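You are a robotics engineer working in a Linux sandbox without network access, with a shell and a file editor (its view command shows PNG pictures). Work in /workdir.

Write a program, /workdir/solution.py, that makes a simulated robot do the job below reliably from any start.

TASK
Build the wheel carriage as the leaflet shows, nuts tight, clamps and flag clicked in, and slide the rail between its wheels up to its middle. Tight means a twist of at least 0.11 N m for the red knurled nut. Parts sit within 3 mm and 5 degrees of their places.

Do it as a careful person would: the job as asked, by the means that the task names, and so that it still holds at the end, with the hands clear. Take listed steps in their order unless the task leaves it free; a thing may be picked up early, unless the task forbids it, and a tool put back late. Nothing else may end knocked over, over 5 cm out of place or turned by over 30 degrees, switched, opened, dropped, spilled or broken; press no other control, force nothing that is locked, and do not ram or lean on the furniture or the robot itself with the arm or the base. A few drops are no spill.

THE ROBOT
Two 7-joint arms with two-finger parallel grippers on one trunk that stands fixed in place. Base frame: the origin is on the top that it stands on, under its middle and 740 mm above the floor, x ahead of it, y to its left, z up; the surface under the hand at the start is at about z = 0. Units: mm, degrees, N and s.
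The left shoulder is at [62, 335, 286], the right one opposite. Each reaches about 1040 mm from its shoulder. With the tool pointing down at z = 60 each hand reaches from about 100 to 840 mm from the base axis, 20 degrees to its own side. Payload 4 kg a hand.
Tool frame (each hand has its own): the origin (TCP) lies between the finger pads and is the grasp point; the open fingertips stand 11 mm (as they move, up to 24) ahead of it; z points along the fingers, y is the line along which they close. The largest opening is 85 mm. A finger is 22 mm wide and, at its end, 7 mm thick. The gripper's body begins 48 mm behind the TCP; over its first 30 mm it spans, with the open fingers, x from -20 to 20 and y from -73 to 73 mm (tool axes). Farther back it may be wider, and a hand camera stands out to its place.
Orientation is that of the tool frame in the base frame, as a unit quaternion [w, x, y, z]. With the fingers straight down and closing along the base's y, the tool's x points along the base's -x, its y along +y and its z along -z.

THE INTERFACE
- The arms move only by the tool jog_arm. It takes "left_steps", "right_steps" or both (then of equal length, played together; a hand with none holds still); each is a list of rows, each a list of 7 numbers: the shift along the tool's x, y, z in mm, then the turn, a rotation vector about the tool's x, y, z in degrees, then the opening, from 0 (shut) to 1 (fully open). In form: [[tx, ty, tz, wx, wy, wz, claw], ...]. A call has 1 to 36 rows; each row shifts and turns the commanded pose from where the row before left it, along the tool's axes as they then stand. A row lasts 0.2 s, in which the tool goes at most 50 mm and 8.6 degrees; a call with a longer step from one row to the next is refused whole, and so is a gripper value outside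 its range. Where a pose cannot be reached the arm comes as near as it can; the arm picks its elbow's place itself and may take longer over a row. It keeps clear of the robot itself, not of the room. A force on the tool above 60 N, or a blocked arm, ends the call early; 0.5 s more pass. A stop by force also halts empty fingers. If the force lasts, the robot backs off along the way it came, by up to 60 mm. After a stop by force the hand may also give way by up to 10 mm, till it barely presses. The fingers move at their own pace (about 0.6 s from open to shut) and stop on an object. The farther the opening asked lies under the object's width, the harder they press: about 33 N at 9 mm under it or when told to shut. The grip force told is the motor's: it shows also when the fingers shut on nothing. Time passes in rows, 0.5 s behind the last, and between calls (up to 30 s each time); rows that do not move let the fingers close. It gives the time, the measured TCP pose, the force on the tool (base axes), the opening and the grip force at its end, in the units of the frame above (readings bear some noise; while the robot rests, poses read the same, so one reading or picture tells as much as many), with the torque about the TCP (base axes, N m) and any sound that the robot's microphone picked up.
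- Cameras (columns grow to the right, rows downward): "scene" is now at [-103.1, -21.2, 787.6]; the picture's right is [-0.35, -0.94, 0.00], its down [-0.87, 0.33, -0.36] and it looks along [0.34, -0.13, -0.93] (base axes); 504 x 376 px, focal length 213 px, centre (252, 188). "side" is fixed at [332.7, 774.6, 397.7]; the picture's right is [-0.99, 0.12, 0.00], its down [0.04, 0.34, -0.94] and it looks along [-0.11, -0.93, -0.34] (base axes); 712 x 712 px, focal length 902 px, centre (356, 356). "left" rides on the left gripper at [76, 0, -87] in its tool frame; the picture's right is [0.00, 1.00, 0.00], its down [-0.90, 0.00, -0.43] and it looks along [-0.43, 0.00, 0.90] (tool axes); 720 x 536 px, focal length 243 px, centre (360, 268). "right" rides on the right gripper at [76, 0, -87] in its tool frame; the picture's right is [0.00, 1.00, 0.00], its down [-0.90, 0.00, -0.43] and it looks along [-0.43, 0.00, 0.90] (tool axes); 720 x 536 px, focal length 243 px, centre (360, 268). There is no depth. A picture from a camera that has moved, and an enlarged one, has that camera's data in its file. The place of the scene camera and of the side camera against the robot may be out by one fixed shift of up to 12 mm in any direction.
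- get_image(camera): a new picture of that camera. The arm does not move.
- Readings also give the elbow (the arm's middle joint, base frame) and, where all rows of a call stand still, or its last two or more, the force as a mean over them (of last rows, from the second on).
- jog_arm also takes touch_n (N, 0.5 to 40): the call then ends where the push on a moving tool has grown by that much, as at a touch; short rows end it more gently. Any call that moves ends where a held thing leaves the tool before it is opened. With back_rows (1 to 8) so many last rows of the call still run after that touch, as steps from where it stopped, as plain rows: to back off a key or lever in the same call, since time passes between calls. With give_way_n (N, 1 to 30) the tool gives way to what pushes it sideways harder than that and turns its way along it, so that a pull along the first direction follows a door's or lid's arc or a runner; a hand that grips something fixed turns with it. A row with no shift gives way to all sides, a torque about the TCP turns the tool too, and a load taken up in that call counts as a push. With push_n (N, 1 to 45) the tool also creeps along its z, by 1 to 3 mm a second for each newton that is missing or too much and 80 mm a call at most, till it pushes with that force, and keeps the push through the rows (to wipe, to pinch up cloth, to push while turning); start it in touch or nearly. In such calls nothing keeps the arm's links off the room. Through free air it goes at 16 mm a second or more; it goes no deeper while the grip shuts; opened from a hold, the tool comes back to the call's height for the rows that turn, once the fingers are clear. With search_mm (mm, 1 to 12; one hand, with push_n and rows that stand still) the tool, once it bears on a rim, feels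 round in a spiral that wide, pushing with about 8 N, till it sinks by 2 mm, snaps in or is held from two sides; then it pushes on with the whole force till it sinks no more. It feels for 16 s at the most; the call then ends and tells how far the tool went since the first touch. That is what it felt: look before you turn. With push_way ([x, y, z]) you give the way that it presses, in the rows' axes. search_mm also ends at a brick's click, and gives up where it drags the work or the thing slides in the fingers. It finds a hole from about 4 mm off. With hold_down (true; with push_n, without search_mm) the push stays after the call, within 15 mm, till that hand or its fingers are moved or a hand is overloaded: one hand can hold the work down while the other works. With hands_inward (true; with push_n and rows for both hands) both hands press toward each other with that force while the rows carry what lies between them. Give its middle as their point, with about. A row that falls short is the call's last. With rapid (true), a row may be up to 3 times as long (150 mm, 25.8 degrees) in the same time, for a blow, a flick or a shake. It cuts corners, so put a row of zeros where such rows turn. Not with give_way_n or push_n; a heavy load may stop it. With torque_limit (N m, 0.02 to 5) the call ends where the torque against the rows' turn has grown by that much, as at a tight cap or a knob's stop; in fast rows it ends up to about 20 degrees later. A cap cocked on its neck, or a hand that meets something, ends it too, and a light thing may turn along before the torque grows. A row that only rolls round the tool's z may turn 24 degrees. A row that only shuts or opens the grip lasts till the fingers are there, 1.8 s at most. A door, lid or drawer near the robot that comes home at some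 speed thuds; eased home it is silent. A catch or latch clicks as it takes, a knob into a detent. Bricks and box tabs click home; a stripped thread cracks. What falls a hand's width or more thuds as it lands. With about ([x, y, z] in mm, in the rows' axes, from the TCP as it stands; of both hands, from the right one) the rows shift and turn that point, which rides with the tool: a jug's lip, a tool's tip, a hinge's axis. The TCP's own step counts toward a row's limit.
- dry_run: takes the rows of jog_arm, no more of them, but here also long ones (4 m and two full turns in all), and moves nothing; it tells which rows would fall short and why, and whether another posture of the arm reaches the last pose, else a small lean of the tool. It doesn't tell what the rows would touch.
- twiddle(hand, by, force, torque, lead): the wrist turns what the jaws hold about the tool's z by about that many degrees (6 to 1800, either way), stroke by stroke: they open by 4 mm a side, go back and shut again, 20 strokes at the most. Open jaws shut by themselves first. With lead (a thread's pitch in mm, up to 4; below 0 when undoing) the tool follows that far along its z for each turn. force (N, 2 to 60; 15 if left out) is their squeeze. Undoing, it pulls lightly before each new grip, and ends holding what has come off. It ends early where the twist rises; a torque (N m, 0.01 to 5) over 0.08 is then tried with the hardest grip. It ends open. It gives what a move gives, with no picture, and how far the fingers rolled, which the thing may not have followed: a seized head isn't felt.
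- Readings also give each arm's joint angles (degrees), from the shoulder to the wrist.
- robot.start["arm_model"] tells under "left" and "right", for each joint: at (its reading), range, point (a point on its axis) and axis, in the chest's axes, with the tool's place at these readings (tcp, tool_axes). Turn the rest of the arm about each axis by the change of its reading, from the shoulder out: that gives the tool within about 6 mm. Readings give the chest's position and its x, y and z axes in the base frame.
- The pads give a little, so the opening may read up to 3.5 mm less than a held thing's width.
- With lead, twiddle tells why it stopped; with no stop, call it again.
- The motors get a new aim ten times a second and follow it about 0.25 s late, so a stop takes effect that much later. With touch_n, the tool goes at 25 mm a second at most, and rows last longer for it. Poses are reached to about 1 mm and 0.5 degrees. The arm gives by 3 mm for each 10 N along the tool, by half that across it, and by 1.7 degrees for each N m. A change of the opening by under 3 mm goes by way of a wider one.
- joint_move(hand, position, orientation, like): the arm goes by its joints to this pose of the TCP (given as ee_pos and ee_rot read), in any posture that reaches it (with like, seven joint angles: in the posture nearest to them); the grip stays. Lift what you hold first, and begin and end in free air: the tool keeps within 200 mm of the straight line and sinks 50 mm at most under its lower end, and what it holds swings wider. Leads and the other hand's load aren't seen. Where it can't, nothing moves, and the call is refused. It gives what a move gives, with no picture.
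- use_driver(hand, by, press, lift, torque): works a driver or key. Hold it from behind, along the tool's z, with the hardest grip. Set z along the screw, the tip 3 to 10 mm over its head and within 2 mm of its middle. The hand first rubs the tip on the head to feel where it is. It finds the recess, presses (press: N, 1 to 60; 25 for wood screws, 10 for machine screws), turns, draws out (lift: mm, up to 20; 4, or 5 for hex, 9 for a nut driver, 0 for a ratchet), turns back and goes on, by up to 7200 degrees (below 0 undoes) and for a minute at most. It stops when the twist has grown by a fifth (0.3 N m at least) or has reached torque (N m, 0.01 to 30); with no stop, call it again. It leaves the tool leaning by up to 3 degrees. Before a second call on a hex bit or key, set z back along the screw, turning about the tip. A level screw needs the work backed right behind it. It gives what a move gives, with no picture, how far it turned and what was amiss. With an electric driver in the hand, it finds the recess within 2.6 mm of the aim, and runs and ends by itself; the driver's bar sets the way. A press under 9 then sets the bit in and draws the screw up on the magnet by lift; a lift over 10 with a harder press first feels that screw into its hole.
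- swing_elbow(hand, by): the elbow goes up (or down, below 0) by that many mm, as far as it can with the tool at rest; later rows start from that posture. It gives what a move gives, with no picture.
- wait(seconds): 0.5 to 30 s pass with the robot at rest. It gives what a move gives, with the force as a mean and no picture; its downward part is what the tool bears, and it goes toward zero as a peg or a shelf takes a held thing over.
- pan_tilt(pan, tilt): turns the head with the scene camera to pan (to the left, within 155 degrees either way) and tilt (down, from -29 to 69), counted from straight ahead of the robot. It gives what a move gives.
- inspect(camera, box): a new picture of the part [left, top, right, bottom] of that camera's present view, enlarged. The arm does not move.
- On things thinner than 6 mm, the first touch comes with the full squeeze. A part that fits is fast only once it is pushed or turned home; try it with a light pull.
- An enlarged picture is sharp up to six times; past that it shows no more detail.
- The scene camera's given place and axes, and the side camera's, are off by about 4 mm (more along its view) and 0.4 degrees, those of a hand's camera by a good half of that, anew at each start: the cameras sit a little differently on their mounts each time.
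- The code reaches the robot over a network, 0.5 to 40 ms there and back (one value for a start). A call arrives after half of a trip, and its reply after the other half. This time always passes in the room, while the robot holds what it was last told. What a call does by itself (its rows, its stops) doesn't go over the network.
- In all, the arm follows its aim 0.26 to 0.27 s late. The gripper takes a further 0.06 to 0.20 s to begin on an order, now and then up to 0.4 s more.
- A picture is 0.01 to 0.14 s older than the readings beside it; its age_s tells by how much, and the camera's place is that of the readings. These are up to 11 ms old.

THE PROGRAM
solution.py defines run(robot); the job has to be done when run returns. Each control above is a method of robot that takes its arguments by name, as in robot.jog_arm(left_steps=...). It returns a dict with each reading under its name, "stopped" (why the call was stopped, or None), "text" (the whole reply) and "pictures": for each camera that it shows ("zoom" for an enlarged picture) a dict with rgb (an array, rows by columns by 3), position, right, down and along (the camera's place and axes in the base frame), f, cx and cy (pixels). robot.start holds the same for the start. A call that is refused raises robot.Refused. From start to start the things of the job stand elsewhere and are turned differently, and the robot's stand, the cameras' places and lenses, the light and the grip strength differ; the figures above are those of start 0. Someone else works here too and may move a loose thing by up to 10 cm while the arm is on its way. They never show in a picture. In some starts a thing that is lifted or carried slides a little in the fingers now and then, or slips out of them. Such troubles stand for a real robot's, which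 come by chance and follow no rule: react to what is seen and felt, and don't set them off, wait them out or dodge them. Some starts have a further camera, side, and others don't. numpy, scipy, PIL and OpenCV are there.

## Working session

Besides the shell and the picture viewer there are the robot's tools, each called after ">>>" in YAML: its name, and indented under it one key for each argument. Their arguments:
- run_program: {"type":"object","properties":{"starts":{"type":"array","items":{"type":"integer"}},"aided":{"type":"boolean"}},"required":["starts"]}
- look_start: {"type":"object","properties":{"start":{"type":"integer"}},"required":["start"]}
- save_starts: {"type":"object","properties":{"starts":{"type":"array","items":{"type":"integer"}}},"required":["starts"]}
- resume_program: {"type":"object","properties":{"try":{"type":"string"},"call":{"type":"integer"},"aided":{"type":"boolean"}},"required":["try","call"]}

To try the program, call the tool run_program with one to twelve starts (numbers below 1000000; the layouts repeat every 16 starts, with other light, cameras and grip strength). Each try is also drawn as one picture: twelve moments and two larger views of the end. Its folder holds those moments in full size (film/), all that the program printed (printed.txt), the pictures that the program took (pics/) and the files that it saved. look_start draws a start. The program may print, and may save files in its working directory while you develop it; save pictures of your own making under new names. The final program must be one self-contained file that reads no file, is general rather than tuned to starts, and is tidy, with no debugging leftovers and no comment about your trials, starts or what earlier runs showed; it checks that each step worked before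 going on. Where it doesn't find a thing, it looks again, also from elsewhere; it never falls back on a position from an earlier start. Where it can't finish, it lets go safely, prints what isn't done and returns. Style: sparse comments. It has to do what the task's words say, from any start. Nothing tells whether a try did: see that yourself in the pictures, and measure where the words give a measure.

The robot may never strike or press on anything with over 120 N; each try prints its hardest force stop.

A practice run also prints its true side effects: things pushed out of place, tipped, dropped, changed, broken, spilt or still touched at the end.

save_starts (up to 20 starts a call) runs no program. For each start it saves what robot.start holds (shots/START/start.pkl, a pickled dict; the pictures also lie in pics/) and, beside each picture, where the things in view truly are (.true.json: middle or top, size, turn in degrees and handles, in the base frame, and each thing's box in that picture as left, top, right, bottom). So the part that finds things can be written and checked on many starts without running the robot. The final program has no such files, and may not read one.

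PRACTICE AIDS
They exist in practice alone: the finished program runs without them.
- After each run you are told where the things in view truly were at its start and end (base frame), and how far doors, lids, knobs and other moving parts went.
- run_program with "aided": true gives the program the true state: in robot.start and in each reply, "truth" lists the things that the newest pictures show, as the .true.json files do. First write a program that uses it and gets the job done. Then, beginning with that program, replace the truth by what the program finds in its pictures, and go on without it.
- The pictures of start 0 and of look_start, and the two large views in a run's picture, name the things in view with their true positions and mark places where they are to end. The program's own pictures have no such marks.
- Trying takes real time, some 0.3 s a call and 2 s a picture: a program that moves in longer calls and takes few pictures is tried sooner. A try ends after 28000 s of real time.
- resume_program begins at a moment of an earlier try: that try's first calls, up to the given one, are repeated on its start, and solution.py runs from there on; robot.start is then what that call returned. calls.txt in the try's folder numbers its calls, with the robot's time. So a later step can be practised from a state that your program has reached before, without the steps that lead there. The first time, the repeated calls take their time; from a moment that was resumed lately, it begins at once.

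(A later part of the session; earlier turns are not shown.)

```bash
cd /workdir && cat dev/p4_things.py dev/p3_room.py
```

```text
# ---------------------------------------------------------------- the parts

Grip = collections.namedtuple("Grip", "direction width length low high lowest price along", defaults=[0.0, 0.0])


def ramp(x, low, high):
    return np.clip((x - low) / (high - low), 0, 1)


class Kind:
    """A kind of part, in a frame at the middle of its underside.

    solids: convex bodies; cue: what shows their outline; marks: outlines on its faces, as (normal, outlines, cue).
    looks: from a pixel's tint against the bench's to its likeness. period: after what turn it is the same; 0 if round.
    grips: pairs of faces that the pads may take, with the lowest place of the fingertips.
    tumbles: the other ways in which it can lie.
    """

    def __init__(self, name, count, solids, cue, looks, period, grips, marks=(), tumbles=()):
        self.name, self.count, self.solids, self.cue, self.looks, self.period = name, count, solids, cue, looks, period
        self.grips, self.marks = grips, list(marks)
        corners = np.vstack(solids)
        self.size = np.ptp(corners, axis=0)
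        self.middle = self.size[2] / 2 * UP
        self.radius = norm(corners[:, :2], axis=1).max()
        self.ring, self.large, self.grey = period <= 60, self.radius > 30, cue in (None, "grey", "dark")
        self.skin = np.unique(np.round(np.vstack([corners * [t, 1, 1] for t in (1, 0.7, 0.35, 0)]) / 2), axis=0) * 2
        self.rests = [(self.resting(shift()), period)] + [(self.resting(T), 360) for T in tumbles]

    def bottom(self, pose):
        return moved(pose, np.vstack(self.solids))[:, 2].min()

    def resting(self, T):
        T = T @ shift(*-self.middle)
        return raised(T, -self.bottom(T))

    def copies(self, pose):
        """The poses that look the same."""
        return [pose @ turn(z=angle) for angle in range(0, 360, self.period or 15)]


def pale(r, y, light):
    return ramp(-y, 0.08, 0.2) * (abs(r) < 0.35)


def ivory(r, y, light):
    """Lighter or warmer than the grey tray."""
    return ramp(y + 0.25 * np.maximum(light + 0.15, 0), -0.35, -0.3) * ramp(-y, 0.09, 0.15) * ramp(light, -0.9, -0.5) * (abs(r) < 0.3)


def blue(r, y, light):
    return ramp(-r, 0.3, 0.45) * ramp(-y, 0.5, 0.6)


def on_both_ends(radius, height, cue):
    return [(UP, [disc(radius, height)], cue), (-UP, [disc(radius, 0)], cue)]


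SIDE, END, HEAD = turn(y=90), turn(x=90), turn(x=180)
FLAG_SLOT, CLAMP_SLOTS = (0, 18.56), [(29, -14), (-29, -14)]
SLOTS = [oblong(7.9, 4.2, 6, centre=FLAG_SLOT), *(oblong(5.1, 11.1, 6, centre=c) for c in CLAMP_SLOTS)]
GROOVE = np.array([[-1.6, 10, 11], [1.6, 10, 11], [1.6, 10, 19], [-1.6, 10, 19]])

SPACER = Kind("round spacer", 5, [lathe((5.5, 0), (5.8, 0.3), (5.8, 9.7), (5.5, 10))], "grey", pale, 0,
              [Grip(0, 11.7, 4, 0, 10, 1.2)], on_both_ends(3.2, 10, "dark"), [SIDE])
HEX = Kind("hex spacer", 1, [lathe((6.9, 0), (6.9, 9.7), (6.5, 10), corners=6, phase=30)], "brass",
           lambda r, y, light: ramp(y - r, 0.1, 0.2) * (r < 0.3), 60,
           [Grip(90, 12, 7, 0, 10, 1.2), Grip(0, 13.6, 3, 0, 10, 1.2, 8)], on_both_ends(3.2, 10, "dark"), [SIDE])
WHEEL = Kind("guide wheel", 3, [lathe((9.7, 0), (12, 2.3), (12, 7.7), (9.7, 10))], "dark",
             lambda r, y, light: np.maximum(ramp(-light, 0.5, 0.8) * (abs(r) < 0.35), pale(r, y, light)), 0,
             [Grip(0, 24, 4, 2, 8, 1.2)], on_both_ends(8, 10, "light"), [SIDE])
NUT = Kind("red knurled nut", 3, [lathe((8.65, 4.5), (8.65, 12)), lathe((5, 0), (5, 4.5))], "red",
           lambda r, y, light: ramp(r, 0.3, 0.5) * (y < -0.1), 0,
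           [Grip(0, 18, 4, 4, 12, 2.5)], on_both_ends(3.1, 12, "dark"), [SIDE, HEAD, turn(y=51)])
CLAMP = Kind("belt clamp", 2, [brick(13, 20, 6, 19.8, 0.6), brick(4.2, 10, 0, 7, 0.4)], "red",
             lambda r, y, light: ramp(r, 0.25, 0.4) * (y > -0.05), 180,
             [Grip(a, width, length, 6, 20, lowest) for a, width, length in ((0, 20, 13), (90, 13, 20)) for lowest in (9, 13.5)],
             [(UP, [oblong(3.6, 18, 20)], "dark"), *((heading(a), [moved(turn(z=a - 90), GROOVE)], "dark") for a in (90, -90))],
             [SIDE, END, HEAD])
FLAG = Kind("sensor flag", 1, [brick(14, 12, 6, 16.8, 0.7), brick(11.9, 2, 16, 29.8, 0.5), brick(6.7, 3.5, 0, 7, 0.4)], None, ivory, 180,
            [Grip(0, 12, 14, 6, 17, 8.5), Grip(90, 14, 12, 6, 17, 8.5)], tumbles=[SIDE, END])
PLATE = Kind("top plate", 1, [block(80, 58, 0, 6, 1)], "blue", blue, 360,
             [Grip(a, 58, 18, 0, 6, lowest, 2 * (lowest > 0) + abs(along) / 8, along)
              for a in (0, 180) for lowest in (-5, 1) for along in (0, -20, 20)],
             [(UP, [*(disc(3.14, 6, centre=b) for b in BOLTS), *SLOTS], "dark")])
RAIL = Kind("slotted rail", 1, [np.vstack([block(200, 18, 0, 20), block(200, 19.6, 1, 19)])], "blue", blue, 180, [Grip(0, 20, 18, 0, 20, 2, along=-62)])
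KINDS = [RAIL, PLATE, WHEEL, NUT, CLAMP, HEX, SPACER, FLAG]
SURE = 1.25


class Thing:
    """A loose part. While it is held, hold is the tool's pose in its frame."""

    def __init__(self, kind, pose, score=0.0):
        self.kind, self.pose, self.score, self.hold, self.examined = kind, pose, score, None, False

    @property
    def middle(self):
        return moved(self.pose, self.kind.middle)

    @property
    def tilt(self):
        return angle_between(self.pose[:3, 2], UP)

    def meets(self, other):
        return norm((self.middle - other.middle)[:2]) < (40 if self.kind is other.kind and self.kind.large else 11)

    @property
    def bodies(self):
        return [moved(self.pose, solid) for solid in self.kind.solids]

    @property
    def solid(self):
        size = self.kind.size
        return Solid(self.pose, *size, radius=min(size[:2]) / 2 * self.kind.ring, berth=0.5)


def match(view, kind, near, floors, reach):
    """Scores the ways in which a part could rest within reach of a point. Gives unlike (score, pose), the best first."""
    extent = norm(kind.size)
    per_mm = min(45 / extent + 0.5, view.pixels_per_mm(near))
    shrink = per_mm / view.pixels_per_mm(near)
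    half, slack, rim = int(0.8 * extent * per_mm) + 6, int(reach * per_mm) + 1, 2 * int(1.5 * per_mm + 0.5) + 1
    corner = view.project(near) * shrink - half - slack
    window = cv2.warpAffine(cv2.GaussianBlur(view.likeness(kind), (0, 0), 0.4 / shrink),
                            np.c_[shrink * np.eye(2), (shrink - 1) / 2 - corner], (2 * (half + slack),) * 2)
    if kind.ring:
        window = cv2.morphologyEx(window, cv2.MORPH_CLOSE, blob(4 * per_mm - 0.5))
    found = []
    for floor, (number, (rest, period)) in itertools.product(floors, enumerate(kind.rests)):
        height = floor + moved(rest, kind.middle)[2]
        start = view.onto(view.project(near), height)
        for yaw in np.arange(0, period or 1, min(12, 400 / extent)):
            T = level(*start[:2], floor, yaw) @ rest
            inner = np.zeros((2 * half,) * 2, np.float32)
            for solid in kind.solids:
                paint(inner, view.project(moved(T, solid)) * shrink - corner - slack)
            ring = cv2.dilate(inner, np.ones((rim, rim))) - inner
            _, score, _, cell = cv2.minMaxLoc(cv2.matchTemplate(window, inner / inner.sum() - 0.7 * ring / ring.sum(), cv2.TM_CCORR))
            there = view.onto(view.project(start) + (np.array(cell) - slack) / shrink, height)
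            found.append((score + 0.08 * (number == 0), shift(*there - start) @ T, (number, floor), yaw, period or 1))
    best = []
    for one in sorted(found, key=lambda one: -one[0]):
        alike = [other for other in best if other[2] == one[2]]
        if len(alike) < 2 and all(abs(wrap(one[3] - other[3], one[4])) > 40 for other in alike):
            best.append(one)
    return [one[:2] for one in best if one[0] > best[0][0] - 0.2]


def spot(view, kinds, covers, floors, least=0.55):
    """The parts that a picture shows whole. floors(kind, point) gives the levels on which one may rest."""
    hidden, found = view.hidden(covers), []
    hidden[[0, -1]] = hidden[:, [0, -1]] = True
    for kind in kinds:
        mask = np.uint8(view.likeness(kind) > 0.5)
        mask = cv2.morphologyEx(mask, cv2.MORPH_OPEN, np.ones((3, 3) if kind is not FLAG else (5, 5)))
        mask = cv2.morphologyEx(mask, cv2.MORPH_CLOSE, np.ones((7, 7)))
        for contour in cv2.findContours(mask, cv2.RETR_EXTERNAL, cv2.CHAIN_APPROX_NONE)[0]:
            rim = contour[:, 0]
            near = np.r_[cv2.minAreaRect(np.float32(view.onto(rim + 0.5, kind.middle[2])[:, :2]))[0], kind.middle[2]]
            area = cv2.contourArea(contour) / view.pixels_per_mm(near) ** 2 / np.prod(np.sort(kind.size)[1:])
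            if 0.2 < area < 3 and hidden[rim[:, 1], rim[:, 0]].mean() < 0.03 and norm(near - view.eye) < 600:
                ways = match(view, kind, near, floors(kind, near), 6)
                score, pose = max(ways, key=lambda way: way[0] + 0.2 * (kind.ring and way[1][2, 2] > 0.9))
                if score > least + 0.15 * kind.large:
                    found.append(Thing(kind, pose, score))
    return found


def refine(views, kind, pose, doubt, axes=None, reaches=(2.5, 1.2, 0.5), covers=()):
    """Fits a part's pose to the pictures. doubt: how far it may be out along and about the given axes."""
    frame = at(shift() if axes is None else axes, moved(pose, kind.middle))
    free, rest = np.flatnonzero(doubt), inv(frame) @ pose

    def pose_of(x):
        step = np.zeros(6)
        step[free] = x
        return frame @ shift(*step[:3]) @ turn(*step[3:]) @ rest

    shape = [(kind.solids, None if kind.grey and views[0].erased else kind.cue)] + facing(views, kind, pose)
    x, share = fit_edges(views, shape, pose_of, np.zeros(len(free)), reaches, lambda x: 0.4 * x / np.array(doubt)[free], covers)
    return share, pose_of(x)


def refit(view, kind, pose, offsets, doubt, axes):
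    """The best of the fits that begin at these offsets along the given axes."""
    fits = [refine([view], kind, shift(*axes[:3, :3] @ offset) @ pose, doubt, axes) for offset in offsets]
    return max(fits, key=lambda fit: fit[0] - 0.01 * norm(fit[1][:3, 3] - pose[:3, 3]))


def facing(views, kind, pose):
    """The marks that all the cameras see."""
    return [(outlines, cue) for normal, outlines, cue in kind.marks
            if all(angle_between(view.eye - pose[:3, 3], pose[:3, :3] @ normal) < 55 for view in views)]


def in_and_round(view, image, pose, solids):
    """The means of a map of the picture inside some bodies and just outside them."""
    inner, shown = np.zeros(image.shape, np.uint8), ~view.hidden()
    for solid in solids:
        paint(inner, view.project(moved(pose, solid)))
    rim = 2 * int(1.5 * view.pixels_per_mm(pose[:3, 3]) + 0.5) + 1
    outer = cv2.dilate(inner, np.ones((rim, rim))) > inner
    return [image[part & shown].sum() / max((part & shown).sum(), 30) for part in (inner > 0, outer)]


def presence(view, kind, pose):
    """From 0 to 1, how well the picture shows the part at this pose."""
    inside, outside = in_and_round(view, view.likeness(kind), pose, kind.solids)
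    return inside - 0.7 * outside


def marked(view, kind, pose):
    """How clearly the part's marks stand out."""
    return max((np.clip(np.subtract(*in_and_round(view, view.cue(cue), pose, outlines)), 0, 0.3)
                for outlines, cue in facing([view], kind, pose)), default=0.0)


def locate(views, kind, near, floors):
    """A part near a point, or None. With several views it may lie askew and at any height.

    A grey part on the jig is dim to see; it is fitted from more starts and should rest where it is borne.
    """
    def fit(start, lifting, tilting):
        spins = kind.period or abs(start[2, 2]) < 0.5
        if tilting and kind.large:
            share, pose = refine(views, kind, start, [6, 6, 10, 12 * (kind is PLATE), 12, 10], start, (8, 6, 4, 2, 1, 0.5))
        else:
            doubt = [3, 3, 4 * lifting, 3 * tilting, 3 * tilting, 10 * bool(spins)]
            share, pose = refine(views, kind, start, doubt, reaches=(3 + kind.radius / 30, 2, 1, 0.5))
        score = np.mean([presence(view, kind, pose) + marked(view, kind, pose) for view in views])
        score += 0.05 * pose[2, 2] - 0.05 * np.clip(min(levels) - 1.5 - kind.bottom(pose), 0, 3)
        if dim:
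            off = min(abs(kind.bottom(pose) - z) for z in floors(kind, moved(pose, kind.middle), 1.5))
            score += 0.3 * share - 0.15 * lifting - 0.08 * min(off, 4)
        return Thing(kind, pose, score + 0.5 * share)

    several, dim, levels = len(views) > 1, kind.grey and views[0].erased, floors(kind, near)
    starts = [start for view in views for score, start in match(view, kind, near, levels, 12) if score > 0.4 - 0.1 * dim]
    fits = [(fit(start, several, several), start) for start in starts]
    if dim and several:
        fits += [(fit(shift(*aside) @ start, False, False), start) for start in starts for aside in (np.zeros(3), *disc(3, 0, 4))]
    thing, start = max(fits, key=lambda one: one[0].score, default=(None, None))
    if thing is None or thing.score < (0.95 if kind.ring and not dim else 0.7):
        return None
    if several and not dim and angle_between(thing.pose[2, :3], start[2, :3]) < (2 if kind.large else 5):
        thing = fit(shift(*thing.middle) @ swing_to(thing.pose[:3, :3] @ start[2, :3], UP) @ shift(*-thing.middle) @ thing.pose, True, False)
    thing.pose = raised(thing.pose, max(min(levels) - kind.bottom(thing.pose), 0))
    return thing

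# ---------------------------------------------------------------- the room

BOLTS = np.array([[0, -20.9], [22, 20.9], [-22, 20.9]])
BOLT_TIP = 64.0
JIG_BASE = block(123.4, 99.3, 1.8, 5.2, 4)
JIG_SCREWS = [lathe((3.3, 5), (2.5, 7), centre=(u, v)) for u in (55.5, -55.5) for v in (43.3, -43.3)]
FAR = 40.0


class Solid:
    """A prism with round corners; its pose is that of the middle of its foot."""

    def __init__(self, pose, length, width, height, radius=0.0, berth=0.0):
        self.inverse, self.height, self.radius, self.berth = inv(pose), height, radius, berth
        self.core = np.array([length, width]) / 2 - radius
        self.corners = moved(pose, block(length, width, 0, height, radius))
        self.low, self.high = self.corners.min(0) - FAR - berth, self.corners.max(0) + FAR + berth

    def gap(self, points, steep=1.0):
        p = moved(self.inverse, points)
        q = abs(p[..., :2]) - self.core
        side = norm(np.maximum(q, 0), axis=-1) + np.minimum(q.max(-1), 0) - self.radius
        return np.maximum(side, steep * (abs(p[..., 2] - self.height / 2) - self.height / 2)) - self.berth


def post(pose, radius, height, berth=0.0):
    return Solid(pose, 2 * radius, 2 * radius, height, radius, berth)


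def gaps(solids, poses, shape, steep=1.0):
    """How far a shape stays from the solids and the bench at each pose. Gaps in height count steep times."""
    poses = np.array(poses)
    points = shape[:, :3] @ poses[:, :3, :3].transpose(0, 2, 1) + poses[:, None, :3, 3]
    gap = points[..., 2] * steep
    low, high = (points - shape[:, 3:]).min(1), (points + shape[:, 3:]).max(1)
    for solid in solids:
        near = np.all((high > solid.low) & (low < solid.high), 1)
        if near.any():
            gap[near] = np.minimum(gap[near], solid.gap(points[near], steep))
    return np.minimum((gap - shape[:, 3]).min(1), FAR)


def trunk(arms):
    """The robot's mast and the columns of its arms."""
    return [post(shift(), 52, 42, 3), post(shift(), 42, 87, 4), Solid(shift(-25, 0, 86), 192, 52, 22, 0, 5),
            post(shift(-10, 0, 106) @ turn(y=-14.7), 18, 330, 15), post(shift(*MAST, 400), 40, 450, 15),
            *(post(shift(*arm.shoulder[:2]), 52, 350, 12) for arm in arms)]


def stencil(length, width, yaw, step, size):
    return paint(np.zeros((size, size), np.float32), moved(turn(z=yaw), oblong(length, width, 0))[:, :2] / step + size / 2)


def find_jig(view, around, half, step):
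    """The jig is a grey oblong with bare bench round it. Its y axis points away from the robot."""
    tint, shown = view.flat(shift(*around, 5), half, step)
    bench = bench_tint(tint[shown])
    grey = np.float32(shown & (tint[..., 1] < 0.5 * bench[1]) & (tint[..., 0] < bench[0]) & (tint[..., 2] < bench[2] - 0.1))
    wood = np.float32(~shown | (tint[..., 1] > 0.65 * bench[1]) & (tint[..., 2] > bench[2] - 0.7))
    size, best = int(120 / step) * 2 + 1, (0.0, None)
    for yaw in np.arange(-180, 0, step):
        inner = stencil(120, 96, yaw, step, size)
        ring = stencil(160, 136, yaw, step, size) - stencil(126, 102, yaw, step, size)
        score = cv2.filter2D(grey, -1, inner / inner.sum()) * cv2.filter2D(wood, -1, ring / ring.sum())
        _, top, _, cell = cv2.minMaxLoc(score)
        if top > best[0]:
            best = top, level(*(around + (np.array(cell) - np.array(score.shape[::-1]) // 2) * step), 0, yaw)
    return best[1] if best[0] > 0.7 else None


def bench_edge(view, jig, distance, half, length):
    """The middle of a straight edge beyond the jig where the bench gives way to something pale."""
    step, best = 2.0, (0.0, None)
    for yaw in np.arange(-12, 12.1, 0.75):
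        frame = jig @ level(0, distance, 0, yaw)
        tint, shown = view.flat(frame, half, step)
        limit = 0.65 * bench_tint(tint[shown])[1]
        pale, wood = np.float32(shown & (tint[..., 1] < limit) & (tint[..., 0] > -0.05)), np.float32(tint[..., 1] >= limit)
        edge = (np.roll(pale, -1, 0) + np.roll(pale, -5, 0)) * (np.roll(wood, 1, 0) + np.roll(wood, 4, 0)) / 4
        edge[:6] = edge[-6:] = 0
        _, top, _, cell = cv2.minMaxLoc(cv2.blur(edge, (int(length / step), 1), borderType=cv2.BORDER_CONSTANT))
        if top > best[0]:
            best = top, frame @ shift(*(np.array(cell) - np.array(edge.shape[::-1]) // 2) * step)
    return best[1] if best[0] * length > 150 else None


def find_furniture(view, jig):
    """The leaflet on its stand and the wall behind it."""
    foot, wall = bench_edge(view, jig, 230, (440, 90), 420), bench_edge(view, jig, 430, (800, 100), 1600)
    if foot is None or wall is None:
        return None
    return [Solid(foot @ turn(x=-31) @ shift(y=100), 440, 200, 325, 0, 4), Solid(wall @ shift(y=100), 4000, 200, 1500, 0, 10)]
```

```bash
cd /workdir && cat dev/t_see.py dev/st.py; grep -n " scan v\| go " runs/039_start142/log.txt | sed -n 9,75p | cut -c1-150
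```

```text
exec(open('/workdir/dev/h.py').read())
byname={k.name:k for k in KINDS}
def fits(run):
    out=[]
    with open(run+'/fits.pkl','rb') as f:
        while True:
            try: out.append(pickle.load(f))
            except EOFError: return out
def show(run,name,F=None,crop=None):
    v=loadv(f'{run}/{name}.pkl'); im=draw(v,gamma=.7)
    for d in (F or fits(run)):
        if d['view']!=name: continue
        v2=View.__new__(View); v2.__dict__.update(v.__dict__); v2.rgb=np.array(im)
        if d['what']=='carriage': im=draw(v2,raised(d['pose'],DECK) if d['plate'] else d['pose'],[(PLATE.solids,0),(PLATE.marks[0][1],0)] if d['plate'] else [(bolt_shapes(d['tops']),0)],gamma=1,col=(255,0,255))
        else:
            k=byname[d['kind']]; im=draw(v2,d['pose'],[(k.solids,0)]+facing([v],k,d['pose']),gamma=1)
    return im
if __name__=='__main__':
    ims=[];lab=[]
    for a in sys.argv[3:]:
        if ':' in a: run,a=a.split(':'); run=glob.glob('runs/*'+run)[0] if '_' in run else sorted(glob.glob('runs/*start'+run))[-1]
        ims.append(show(run,f'v{int(a):03d}')); lab.append(run[5:]+' '+a)
    mont(ims,'v/a.png',int(sys.argv[1]),float(sys.argv[2]),labels=lab)
exec(open('/workdir/dev/t_see.py').read().split("if __name__")[0]); exec(open('dev/fake.py').read())
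def state(run, call):
    run=glob.glob('runs/*'+run)[0]; r=Fake(int(run.split('start')[1])%16); c=Builder(r)
    class U(pickle.Unpickler):
        def persistent_load(s,p): return r if p[0]=='robot' else globals()[p[1]] if p[0]=='cls' else byname[p[1]]
    fresh=[a.__dict__ for a in c.arms]
    k,d=U(open(f'{run}/state{call}.pkl','rb')).load(); c.__dict__.update(d)
    for a,f in zip(c.arms,fresh): a.__dict__={**f,**a.__dict__}
    return c,fits(run)
18:[43 98s] go right [199.4 -54.9 130. ] yaw 100 swing 0 True off [ 0.5 -0.8 -0.6] J [ 65  16   3 127  -2  37  39]
19:[46 101s] go right [144.8 -70.4 155. ] yaw 30 swing 0 True off [ 1.1 -0.  -0.7] J [ 86   9  16 130  -4  41 -37]
20:[49 104s] go right [186.  -29.6 130. ] yaw -45 swing 0 True off [ 0.6  0.1 -1.3] J [ 92  20  32 124 -16  40 -94]
22:[52 109s] go right [ 51.2 170.5 230. ] yaw 30 swing 0 True off [ 0.2 -0.3  0.3] J [ 98  29  12  82  -6  69 -56]
23:[55 109s] scan v011 [0, 0, 2, 0, 0, 1, 3, 0]
24:[57 113s] go right [271.2 169.8 230. ] yaw 30 swing 0 True off [0.6 0.2 0.3] J [ 75  35  14  72  -8  74 -31]
25:[59 113s] scan v013 [1, 0, 3, 0, 0, 1, 5, 0]
26:[61 117s] go right [270.5 -60.2 230. ] yaw 30 swing 0 True off [ 0.9 -0.3 -1.7] J [ 65  10  15 112  -3  59 -18]
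27:[63 117s] scan v015 [1, 1, 3, 1, 1, 1, 5, 1]
28:[65 122s] go right [ 269.7 -290.2  230. ] yaw 30 swing 0 True off [-0.7 -0.8 -0.3] J [ 50 -11  34 130   7  59  10]
29:[67 122s] scan v017 [1, 1, 3, 3, 2, 1, 5, 1]
30:[69 128s] go right [  87.2 -196.5  221.8] yaw 30 swing 25 True off [-0.  -0.8 -0.2] J [ 69   4  -5 127  -2  74 -42]
31:[71 128s] scan v019 [1, 1, 3, 3, 2, 1, 5, 1]
32:[73 132s] go right [ 65.1 -74.1 230. ] yaw 60 swing 0 True off [ 0.1  0.5 -0.3] J [ 75  -1 -14 123   0  58 -28]
33:[75 132s] scan v021 [1, 1, 3, 3, 2, 1, 5, 1]
34:[77 137s] go right [ 286.  -207.5  148. ] yaw 60 swing 0 True off [-0.1  0.2 -1.4] J [ 47   8  21 134  -4  39  37]
37:[80 140s] go right [ 62.7 -77.9  95. ] yaw 90 swing 0 True off [ 1.1 -0.2  0.3] J [ 89  16   0 139   0  25   2]
39:[83 148s] go right [  99.9 -556.5  400. ] yaw -80 swing 0 True off [-0.4  0.4  0.2] J [ 18 -36  46 101  26 104 -50]
42:[92 165s] go left [ 69.5 -87.3  73.5] yaw -55 swing 11 True off [ 1.2 -1.5  0.3] J [ 62  45 -36  99  22  54 -52]
47:[100 180s] go left [ 63.2 -96.8  93. ] yaw -90 swing 12 True off [-0.6 -0.1 -0. ] J [84 39 -9 95  6 58 -5]
49:[103 183s] go left [ 83.  -43.5 230. ] yaw -120 swing 0 True off [ 0.8  0.7 -0.3] J [ 70  15 -20 105   6  61  28]
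50:[105 183s] scan v027 [1, 1, 3, 3, 2, 0, 5, 1]
51:[107 186s] go left [225.1  12.2 170. ] yaw -120 swing 0 True off [-0.1  0.2  0.5] J [ 52  18 -12 114   5  49  53]
52:[110 188s] go left [325.1  -5.5 230. ] yaw -120 swing 0 True off [-0.3 -0.1 -0.2] J [ 44  21 -11  96   4  64  64]
53:[112 188s] scan v030 [1, 1, 3, 3, 2, 0, 5, 1]
54:[114 192s] go left [325.9 224.5 230. ] yaw -120 swing 0 True off [-0.  -0.  -0.5] J [ 18   3  -3 119   0  58  99]
55:[116 192s] scan v032 [1, 1, 3, 3, 2, 0, 5, 1]
56:[118 196s] go left [114.7 177.5 231.3] yaw -120 swing 12 True off [-2.1 -0.1  0.9] J [ 39  -6 -31 127  -1  69  51]
57:[120 196s] scan v034 [1, 1, 3, 3, 2, 0, 5, 1]
58:[122 199s] go left [105.1  -4.8 230. ] yaw -120 swing 0 True off [-0.2 -0.3 -0.2] J [ 52  12 -35 111   8  60  29]
59:[124 199s] scan v036 [1, 1, 3, 3, 2, 0, 5, 1]
60:[126 202s] go left [ 100.6 -140.8  194.2] yaw -120 swing 25 True off [ 1.2 -0.6  0.6] J [ 61  18 -29 117  21  23  16]
61:[128 202s] scan v038 [1, 1, 3, 3, 2, 0, 5, 1]
62:[130 206s] go left [ 324.4 -235.5  230. ] yaw -120 swing 0 True off [ 0.7 -1.1 -1.5] J [ 55  51 -27  46  21  87  45]
63:[132 206s] scan v040 [1, 1, 3, 3, 2, 0, 5, 1]
64:[134 211s] go left [143.2  -9.8 170. ] yaw -30 swing 0 True off [ 0.8  0.  -1. ] J [ 67  17 -11 116   4  48 -50]
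65:[137 213s] go left [ 160.1 -134.8  230. ] yaw -30 swing 0 True off [-1.   0.5 -1. ] J [ 70  27 -11  86   5  67 -52]
66:[139 213s] scan v043 [1, 1, 3, 3, 2, 0, 5, 1]
67:[141 222s] go left [ 99.9 556.5 400. ] yaw 80 swing 0 True off [ 0.8 -1.1 -1.2] J [ 13 -32  47 101  24 102 -46]
69:[145 232s] go right [ 173.8 -474.4  230. ] yaw 60 swing 0 True off [0.1 0.2 0.8] J [-44 -12   7 132   2  60 109]
70:[147 232s] scan v045 [1, 1, 3, 3, 2, 0, 5, 1]
71:[149 235s] go right [ 413.8 -475.2  230. ] yaw 60 swing 0 True off [-0.8  1.1  0.4] J [-27  15  -6 104   2  61  80]
72:[151 235s] scan v047 [1, 1, 3, 3, 2, 0, 5, 1]
73:[153 239s] go right [175.5  40.6 230. ] yaw 60 swing 0 True off [-2.5  0.6  1.2] J [ 40  21 -44 102  16  63 -30]
74:[155 239s] scan v049 [1, 1, 3, 3, 2, 0, 5, 1]
76:[159 247s] go right [178.3 228.4 191.9] yaw 90 swing 25 True off [ 0.4 -0.1  0.3] J [ 71  27  -9 100   8  28   5]
77:[161 247s] scan v051 [1, 1, 3, 3, 2, 0, 5, 1]
78:[163 250s] go right [413.9 278.1 217.7] yaw 90 swing 12 True off [-0.9  0.4  1.1] J [57 51 -8 45  6 73 27]
79:[165 250s] scan v053 [1, 1, 3, 3, 2, 0, 5, 1]
80:[167 257s] go right [ 11.3 206.2 165.9] yaw 150 swing 38 True off [ 0.4  0.3 -1.4] J [ 90  24  -4 122  22  -4  35]
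81:[169 257s] scan v055 [1, 1, 3, 3, 2, 0, 5, 1]
83:[176 271s] go right [  99.9 -556.5  400. ] yaw -80 swing 0 True off [ 0.  -0.4 -0.6] J [ 14 -33  47 101  25 102 -47]
85:[181 286s] go left [ 13.6 119.9 221.8] yaw 180 swing 12 True off [0.3 0.  0.5] J [ 18 -31 -45 136 -35  63 135]
86:[183 286s] scan v057 [1, 1, 3, 3, 2, 0, 5, 1]
88:[188 300s] go left [ 99.9 556.5 400. ] yaw 80 swing 0 True off [-0.4 -0.3  0.8] J [  2 -27  47 100  19  98 -36]
91:[197 322s] go right [  -5.2 -154.   230. ] yaw 180 swing 0 True off [-0.6 -0.1 -0.3] J [108 -11  -2 132   0  60  70]
92:[199 322s] scan v059 [1, 1, 3, 3, 2, 0, 5, 1]
93:[203 339s] go right [ -26.2 -473.7  230. ] yaw 120 swing 0 True off [-0.6  0.6  0.8] J [ -57  -25   42  135   18   66 -151]
94:[205 339s] scan v061 [1, 1, 3, 3, 2, 0, 5, 1]
97:[214 360s] go right [247.1 -69.8 170. ] yaw 150 swing 0 True off [0.1 0.5 0.6] J [ 40  14 -17 120   6  47  90]
98:[217 363s] go right [120.  126.7 221.9] yaw 156 swing 12 True off [-0.9 -0.1  0.3] J [ 65  19 -22 103   9  47  65]
99:[219 363s] scan v064 [1, 1, 3, 3, 2, 0, 5, 1]
100:[221 366s] go right [327.  155.8 230. ] yaw 122 swing 0 True off [ 0.1  0.4 -0.2] J [56 37 -9 68  6 75 57]
101:[223 366s] scan v066 [1, 1, 3, 3, 2, 0, 5, 1]
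102:[225 370s] go right [299.9 -79.8 230. ] yaw 83 swing 0 True off [ 0.   1.1 -0.7] J [ 46  10   0 110   0  59  36]
103:[227 370s] scan v068 [1, 1, 3, 3, 2, 0, 5, 1]
104:[229 374s] go right [ 277.8 -300.1  230. ] yaw 48 swing 0 True off [ 0.7 -0.5  0. ] J [ 26  -7  17 128   2  58  38]
```

```bash
cd /workdir && cat dev/p1_core.py
```

```text
"""Builds the wheel carriage shown on the leaflet and slides the rail in.

Poses are 4x4 matrices in the base frame. Lengths are in mm, angles in degrees.
"""
import collections
import contextlib
import functools
import itertools

import cv2
import numpy as np
from scipy.ndimage import gaussian_filter1d, map_coordinates
from scipy.optimize import least_squares
from scipy.spatial.transform import Rotation


class Trouble(Exception):
    """A step went wrong; it may be tried again."""


# ---------------------------------------------------------------- geometry

UP = np.array([0.0, 0.0, 1.0])
inv = np.linalg.inv
norm = np.linalg.norm


def unit(v):
    return np.asarray(v, float) / max(norm(v), 1e-9)


def wrap(angle, period=360.0):
    return (angle + period / 2) % period - period / 2


def bearing(v):
    return np.degrees(np.arctan2(v[1], v[0]))


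def heading(angle):
    return np.array([np.cos(np.radians(angle)), np.sin(np.radians(angle)), 0.0])


def angle_between(a, b):
    return np.degrees(np.arccos(np.clip(unit(a) @ unit(b), -1, 1)))


def shift(x=0.0, y=0.0, z=0.0):
    T = np.eye(4)
    T[:3, 3] = x, y, z
    return T


def turn(x=0.0, y=0.0, z=0.0):
    T = np.eye(4)
    T[:3, :3] = cv2.Rodrigues(np.radians(np.array([x, y, z], float)))[0]
    return T


def rotvec(T):
    return np.degrees(Rotation.from_matrix(T[:3, :3]).as_rotvec())


def level(x, y, z, yaw):
    return shift(x, y, z) @ turn(z=yaw)


def moved(T, points):
    return np.asarray(points, float) @ T[:3, :3].T + T[:3, 3]


def at(T, position):
    T = T.copy()
    T[:3, 3] = position
    return T


def raised(T, by):
    return shift(z=by) @ T


def swing_to(a, b):
    """The least turn that takes direction a to direction b."""
    axis = np.cross(a, b)
    if norm(axis) < 1e-6:
        axis = np.cross(a, [0.6, 0.8, 0.0])
    return turn(*unit(axis) * angle_between(a, b))


def downward(position, yaw, lean=0.0):
    """Tool pointing down, its camera towards yaw; a lean above 0 tips the wrist to the camera's side."""
    return level(*position, yaw) @ turn(y=lean) @ turn(x=180)


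def disc(radius, z, corners=32, centre=(0, 0), phase=0.0):
    a = np.radians(phase) + np.arange(corners) * 2 * np.pi / corners
    return np.stack([centre[0] + radius * np.cos(a), centre[1] + radius * np.sin(a), np.full(corners, float(z))], 1)


def oblong(length, width, z, radius=0.0, centre=(0, 0)):
    points = []
    for k, (sx, sy) in enumerate([(1, 1), (-1, 1), (-1, -1), (1, -1)]):
        middle = np.array([centre[0] + sx * (length / 2 - radius), centre[1] + sy * (width / 2 - radius), z])
        points += [middle + radius * heading(90 * k + a) for a in np.linspace(0, 90, 4 if radius else 1)]
    return np.array(points)


def block(length, width, low, high, radius=0.0, centre=(0, 0)):
    return np.vstack([oblong(length, width, z, radius, centre) for z in (low, high)])


def brick(length, width, low, high, chamfer):
    return np.vstack([block(length, width, low + chamfer, high - chamfer, chamfer), block(length - 2 * chamfer, width - 2 * chamfer, low, high)])


def lathe(*profile, **options):
    return np.vstack([disc(radius, z, **options) for radius, z in profile])


# ---------------------------------------------------------------- pictures

MOUNT = shift(75.7, 0, -87.2) @ turn(y=-25.5) @ turn(z=90)
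HAND_PICTURE, HAND_FOCUS = np.array([720, 536]), 243.4


class View:
    """A picture and its camera; error is how the camera really sits on its mount."""

    def __init__(self, picture, error=None):
        self.rgb, self.f = picture["rgb"], picture["f"]
        self.centre = np.array([picture["cx"], picture["cy"]], float)
        u, _, vt = np.linalg.svd(np.stack([picture[k] for k in ("right", "down", "along")], 1))
        self.told = shift(*picture["position"])
        self.told[:3, :3] = u @ vt
        self.tool = self.told @ inv(MOUNT)
        self.covers, self.maps, self.bench, self.erased = [], {}, None, False
        self.correct(np.zeros(6) if error is None else error)

    def correct(self, error):
        self.camera = self.told @ shift(*error[:3]) @ turn(*error[3:])
        self.eye = self.camera[:3, 3]

    def project(self, points):
        p = (np.asarray(points, float) - self.eye) @ self.camera[:3, :3]
        return self.centre + self.f * p[..., :2] / np.maximum(p[..., 2:], 1.0)

    def onto(self, pixels, z):
        """Where the rays through these pixels meet the level z."""
        xy = (np.asarray(pixels, float) - self.centre) / self.f
        ray = np.concatenate([xy, np.ones_like(xy[..., :1])], -1) @ self.camera[:3, :3].T
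        return self.eye + ray * (z - self.eye[2]) / np.minimum(ray[..., 2:], -1e-3)

    def pixels_per_mm(self, point):
        return self.f / max((point - self.eye) @ self.camera[:3, 2], 1.0)

    def inside(self, pixels, margin=0):
        size = np.array(self.rgb.shape[1::-1])
        return np.all((pixels > margin) & (pixels < size - margin), -1)

    def cue(self, name):
        """A map that is high on things of the named look."""
        if name not in self.maps:
            r, g, b = np.moveaxis(self.rgb.astype(np.float32) + 6, 2, 0)
            total = r + g + b
            self.maps[name] = {
                "grey": lambda: np.log(b / r),
                "light": lambda: np.log(total),
                "dark": lambda: -np.log(total),
                "blue": lambda: 2 * (b - r) / total,
                "red": lambda: 2 * (r - g) / total,
                "brass": lambda: np.log(g / b),
            }[name]()
        return self.maps[name]

    def hidden(self, covers=()):
        """The pixels that the fingers or these bodies take up."""
        image = np.zeros(self.rgb.shape[:2], np.uint8)
        for cover in [*self.covers, *covers]:
            if ((cover - self.eye) @ self.camera[:3, 2]).max() > 0:
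                paint(image, self.project(cover))
        return cv2.dilate(image, np.ones((5, 5))) > 0

    def likeness(self, kind):
        """From 0 to 1, how much each pixel looks like a kind of part."""
        if "tint" not in self.maps:
            self.maps["tint"] = np.moveaxis(tints(cv2.GaussianBlur(self.rgb, (0, 0), 0.9)) - self.bench, 2, 0)
        if kind not in self.maps:
            self.maps[kind] = np.float32(kind.looks(*self.maps["tint"]) * ~self.hidden())
        return self.maps[kind]

    def erase(self, layers, dark):
        """Lets known bodies pass for bare bench. Layers go from the bottom up, as (body, whether it is plain).

        What stands out from a plain body stays. A dark part does so only by its light middle, round which some more is kept.
        """
        tint, shown = tints(cv2.GaussianBlur(self.rgb, (0, 0), 0.9)), ~self.hidden()
        owner, keep = np.full(shown.shape, -1), np.zeros(shown.shape, np.uint8)
        scale, light = self.pixels_per_mm(layers[0][0].mean(0)), tint[..., 2]
        for k, (body, _) in enumerate(layers):
            owner[cv2.dilate(paint(np.zeros_like(keep), self.project(body)), blob(scale)) > 0] = k
        for k, (_, plain) in enumerate(layers):
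            if plain and (own := shown & (owner == k)).any():
                usual, high = np.percentile(tint[own], [50, 80], axis=0)
                keep[own] = ((light > high[2] + 0.22) | (norm((tint - usual)[..., :2], axis=-1) > 0.25))[own]
        keep = cv2.morphologyEx(cv2.morphologyEx(keep, cv2.MORPH_CLOSE, blob(3.5 * scale)), cv2.MORPH_OPEN, blob(1.5 * scale))
        if dark and (owner == 0).any():
            usual = np.median(light[owner == 0])
            keep |= (cv2.dilate(keep, blob(4 * scale)) | (owner == 0)) & (light < usual - 0.35)
        self.maps["tint"] = np.moveaxis(tint - self.bench, 2, 0) * ((keep > 0) | (owner < 0))
        self.erased = True

    def flat(self, frame, half, step):
        """Redness, yellowness and lightness on a grid in a frame's level, and where the picture shows it."""
        u, v = np.meshgrid(*(np.arange(-round(h / step), round(h / step) + 1) * step for h in half))
        pixels = self.project(moved(frame, np.stack([u, v, 0 * u], -1))).astype(np.float32) - 0.5
        rgb = cv2.GaussianBlur(self.rgb, (0, 0), max(0.4 * step * self.pixels_per_mm(frame[:3, 3]), 0.5))
        shown = cv2.remap(np.uint8(~self.hidden()), pixels, None, cv2.INTER_NEAREST) > 0
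        return tints(cv2.remap(rgb, pixels, None, cv2.INTER_LINEAR)), shown


def paint(image, pixels):
    """Fills the convex hull of the pixels with ones."""
    return cv2.fillConvexPoly(image, np.int32(16 * np.clip(pixels[hull(pixels)] - 0.5, -2e4, 2e4)), 1, shift=4)


def blob(radius):
    return cv2.getStructuringElement(cv2.MORPH_ELLIPSE, (2 * int(radius + 0.5) + 1,) * 2)


def tints(rgb):
    r, g, b = np.moveaxis(np.log(rgb.astype(np.float32) + 6), -1, 0)
    return np.stack([r - g, g - b, (r + g + b) / 3], -1)


def bench_tint(tint):
    """The tint of the bare bench among these."""
    tint = tint.reshape(-1, 3)
    wood = (abs(tint[:, 0] - 0.25) < 0.25) & (abs(tint[:, 1] - 0.62) < 0.3) & (tint[:, 2] > 3.8)
    return np.median(tint[wood] if wood.any() else tint, 0)


def sample(image, pixels):
    return map_coordinates(image, [pixels[..., 1] - 0.5, pixels[..., 0] - 0.5], order=1, mode="nearest")


def hull(pixels):
    return cv2.convexHull(pixels.astype(np.float32), returnPoints=False).ravel()


def depth_inside(polygon, pixels):
    """How far pixels lie inside a convex polygon."""
    edge = np.roll(polygon, -1, 0) - polygon
    inward = np.stack([-edge[:, 1], edge[:, 0]], 1) / np.maximum(norm(edge, axis=1), 1e-9)[:, None]
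    return np.min(pixels @ inward.T - np.sum(polygon * inward, 1), -1)


def outline(view, T, solids, covers=(), spacing=4.0):
    """Points (in the thing's frame) and picture normals along the visible outline of convex solids."""
    seen = [view.project(moved(T, s)) for s in solids]
    corners = [hull(p) for p in seen]
    polygons = [p[c] for p, c in zip(seen, corners)]
    fronts = [p[hull(p)] for p in (view.project(c) for c in [*covers, *view.covers])]
    points, normals = [], []
    for k, (solid, a) in enumerate(zip(solids, corners)):
        b = np.roll(a, -1)
        edge = seen[k][b] - seen[k][a]
        length = np.maximum(norm(edge, axis=1), 1e-9)
        along = np.r_[0, np.cumsum(length)]
        s = np.arange(spacing / 2, along[-1], max(spacing, along[-1] / 400))
        i = np.searchsorted(along, s) - 1
        t = ((s - along[i]) / length[i])[:, None]
        pixels = seen[k][a[i]] + t * edge[i]
        keep = view.inside(pixels, 3)
        for polygon in polygons[:k] + polygons[k + 1:]:
            keep &= depth_inside(polygon, pixels) < -0.5
        for polygon in fronts:
            keep &= depth_inside(polygon, pixels) < -4
        depth = np.maximum((moved(T, solid) - view.eye) @ view.camera[:3, 2:3], 1.0)
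        t = t * depth[a[i]] / (t * depth[a[i]] + (1 - t) * depth[b[i]])
        points.append((solid[a[i]] * (1 - t) + solid[b[i]] * t)[keep])
        normals.append((edge[i, ::-1] * [1, -1] / length[i, None])[keep])
    return np.vstack(points), np.vstack(normals)


def find_edges(view, cue, pixels, normals, reach):
    """The strongest fall of the cue near each pixel, along its normal. Without a cue any change counts."""
    s = np.arange(-reach - 2, reach + 2.01, 0.5)
    across = normals[:, ::-1] * [1, -1]
    where = pixels[:, None, None] + s[:, None, None] * normals[:, None, None] + np.arange(-2, 3)[:, None] * across[:, None, None]

    def fall(name):
        return -2 * gaussian_filter1d(sample(view.cue(name), where).mean(2), 1.8, axis=1, order=1)

    slope = fall(cue) if cue else np.hypot(fall("light"), fall("grey"))
    k = np.argmax((slope * np.exp(-0.5 * (s / reach) ** 2))[:, 4:-4], 1) + 4
    before, peak, after = (slope[np.arange(len(k)), k + d] for d in (-1, 0, 1))
    offset = np.clip(0.5 * (before - after) / np.minimum(before - 2 * peak + after, -1e-9), -1, 1)
    return pixels + normals * (s[k] + offset / 2)[:, None], peak


def fit_edges(views, shape, pose_of, x, reaches, prior=None, covers=(), adjust=None):
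    """Refines x so that the shape, a list of (solids, cue) at pose_of(x), lies on the pictures' edges.

    Gives x and the share of the outline that lies on an edge. Reaches are in mm.
    """
    x = np.array(x, float)
    share = 0.0
    for reach in reaches:
        if adjust:
            adjust(x)
        T, matches, total = pose_of(x), [], 0
        for view in views:
            scale = view.pixels_per_mm(T[:3, 3])
            for solids, cue in shape:
                points, normals = outline(view, T, solids, covers)
                total += len(points)
                if len(points):
                    found, strength = find_edges(view, cue, view.project(moved(T, points)), normals, max(reach * scale, 2.0))
                    keep = strength > 0.012
                    matches.append((view, points[keep], normals[keep], found[keep], scale))
        if sum(len(m[1]) for m in matches) < 12:
            return x, 0.0

        def misses(v):
            if adjust:
                adjust(v)
            pose = pose_of(v)
            return np.concatenate([np.sum((view.project(moved(pose, p)) - found) * n, 1) / scale
                                   for view, p, n, found, scale in matches])

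        for _ in range(3):
            weight = 1 / np.sqrt(1 + (misses(x) / max(0.1, reach / 4)) ** 2)
            x = least_squares(lambda v: np.r_[misses(v) * weight, prior(v) if prior else []], x, max_nfev=4).x
        share = np.sum(abs(misses(x)) < 0.3) / total
    return x, share
```

```bash
cd /workdir && cat dev/h.py | head -40; python3 dev/t_see.py 3 0.8 039_start142:25 26 27 35 36 58
```

```text
"""dev helpers: exec the parts, load views, draw."""
import glob, pickle, sys, os
import numpy as np
os.chdir('/workdir')
for _f in sorted(glob.glob('dev/p[0-9]_*.py')): exec(compile(open(_f).read(), _f, 'exec'), globals())
sys.path.insert(0, '/workdir')
from mont import mont
from PIL import Image, ImageDraw
np.set_printoptions(precision=2, suppress=True, linewidth=200)
def loadv(f, err=None):
    d = pickle.load(open(f, 'rb'))
    if 'jpg' in d: d['rgb'] = cv2.imdecode(d.pop('jpg'), 1)[..., ::-1].copy()
    if 'told' in d:
        v = View.__new__(View); v.__dict__.update(d); v.maps = {}; v.erased = False
        if err is not None: v.correct(np.array(err, float))
        return v
    return View(d, None if err is None else np.array(err, float))
def draw(view, T=None, shape=(), covers=(), gamma=0.7, pts=None, col=(0,255,0)):
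    im = (255*(view.rgb/255.)**gamma).astype(np.uint8).copy()
    for solids, cue in shape:
        p, n = outline(view, T, solids, covers)
        if len(p):
            for u in view.project(moved(T, p)): cv2.circle(im, (int(u[0]), int(u[1])), 0, col, -1)
    if pts is not None:
        for u in view.project(np.array(pts, float).reshape(-1,3)): cv2.circle(im, (int(u[0]), int(u[1])), 2, (255,0,255), -1)
    return Image.fromarray(im)
def tri(obs):
    A=np.zeros((3,3));b=np.zeros(3)
    for v,uv in obs:
        d=unit(v.camera[:3,:3]@np.r_[(np.array(uv)-v.centre)/v.f,1]);M=np.eye(3)-np.outer(d,d);A+=M;b+=M@v.eye
    return np.linalg.solve(A,b)
E0=[0.65,1.81,0.77,-0.11,-0.06,0.17]
```

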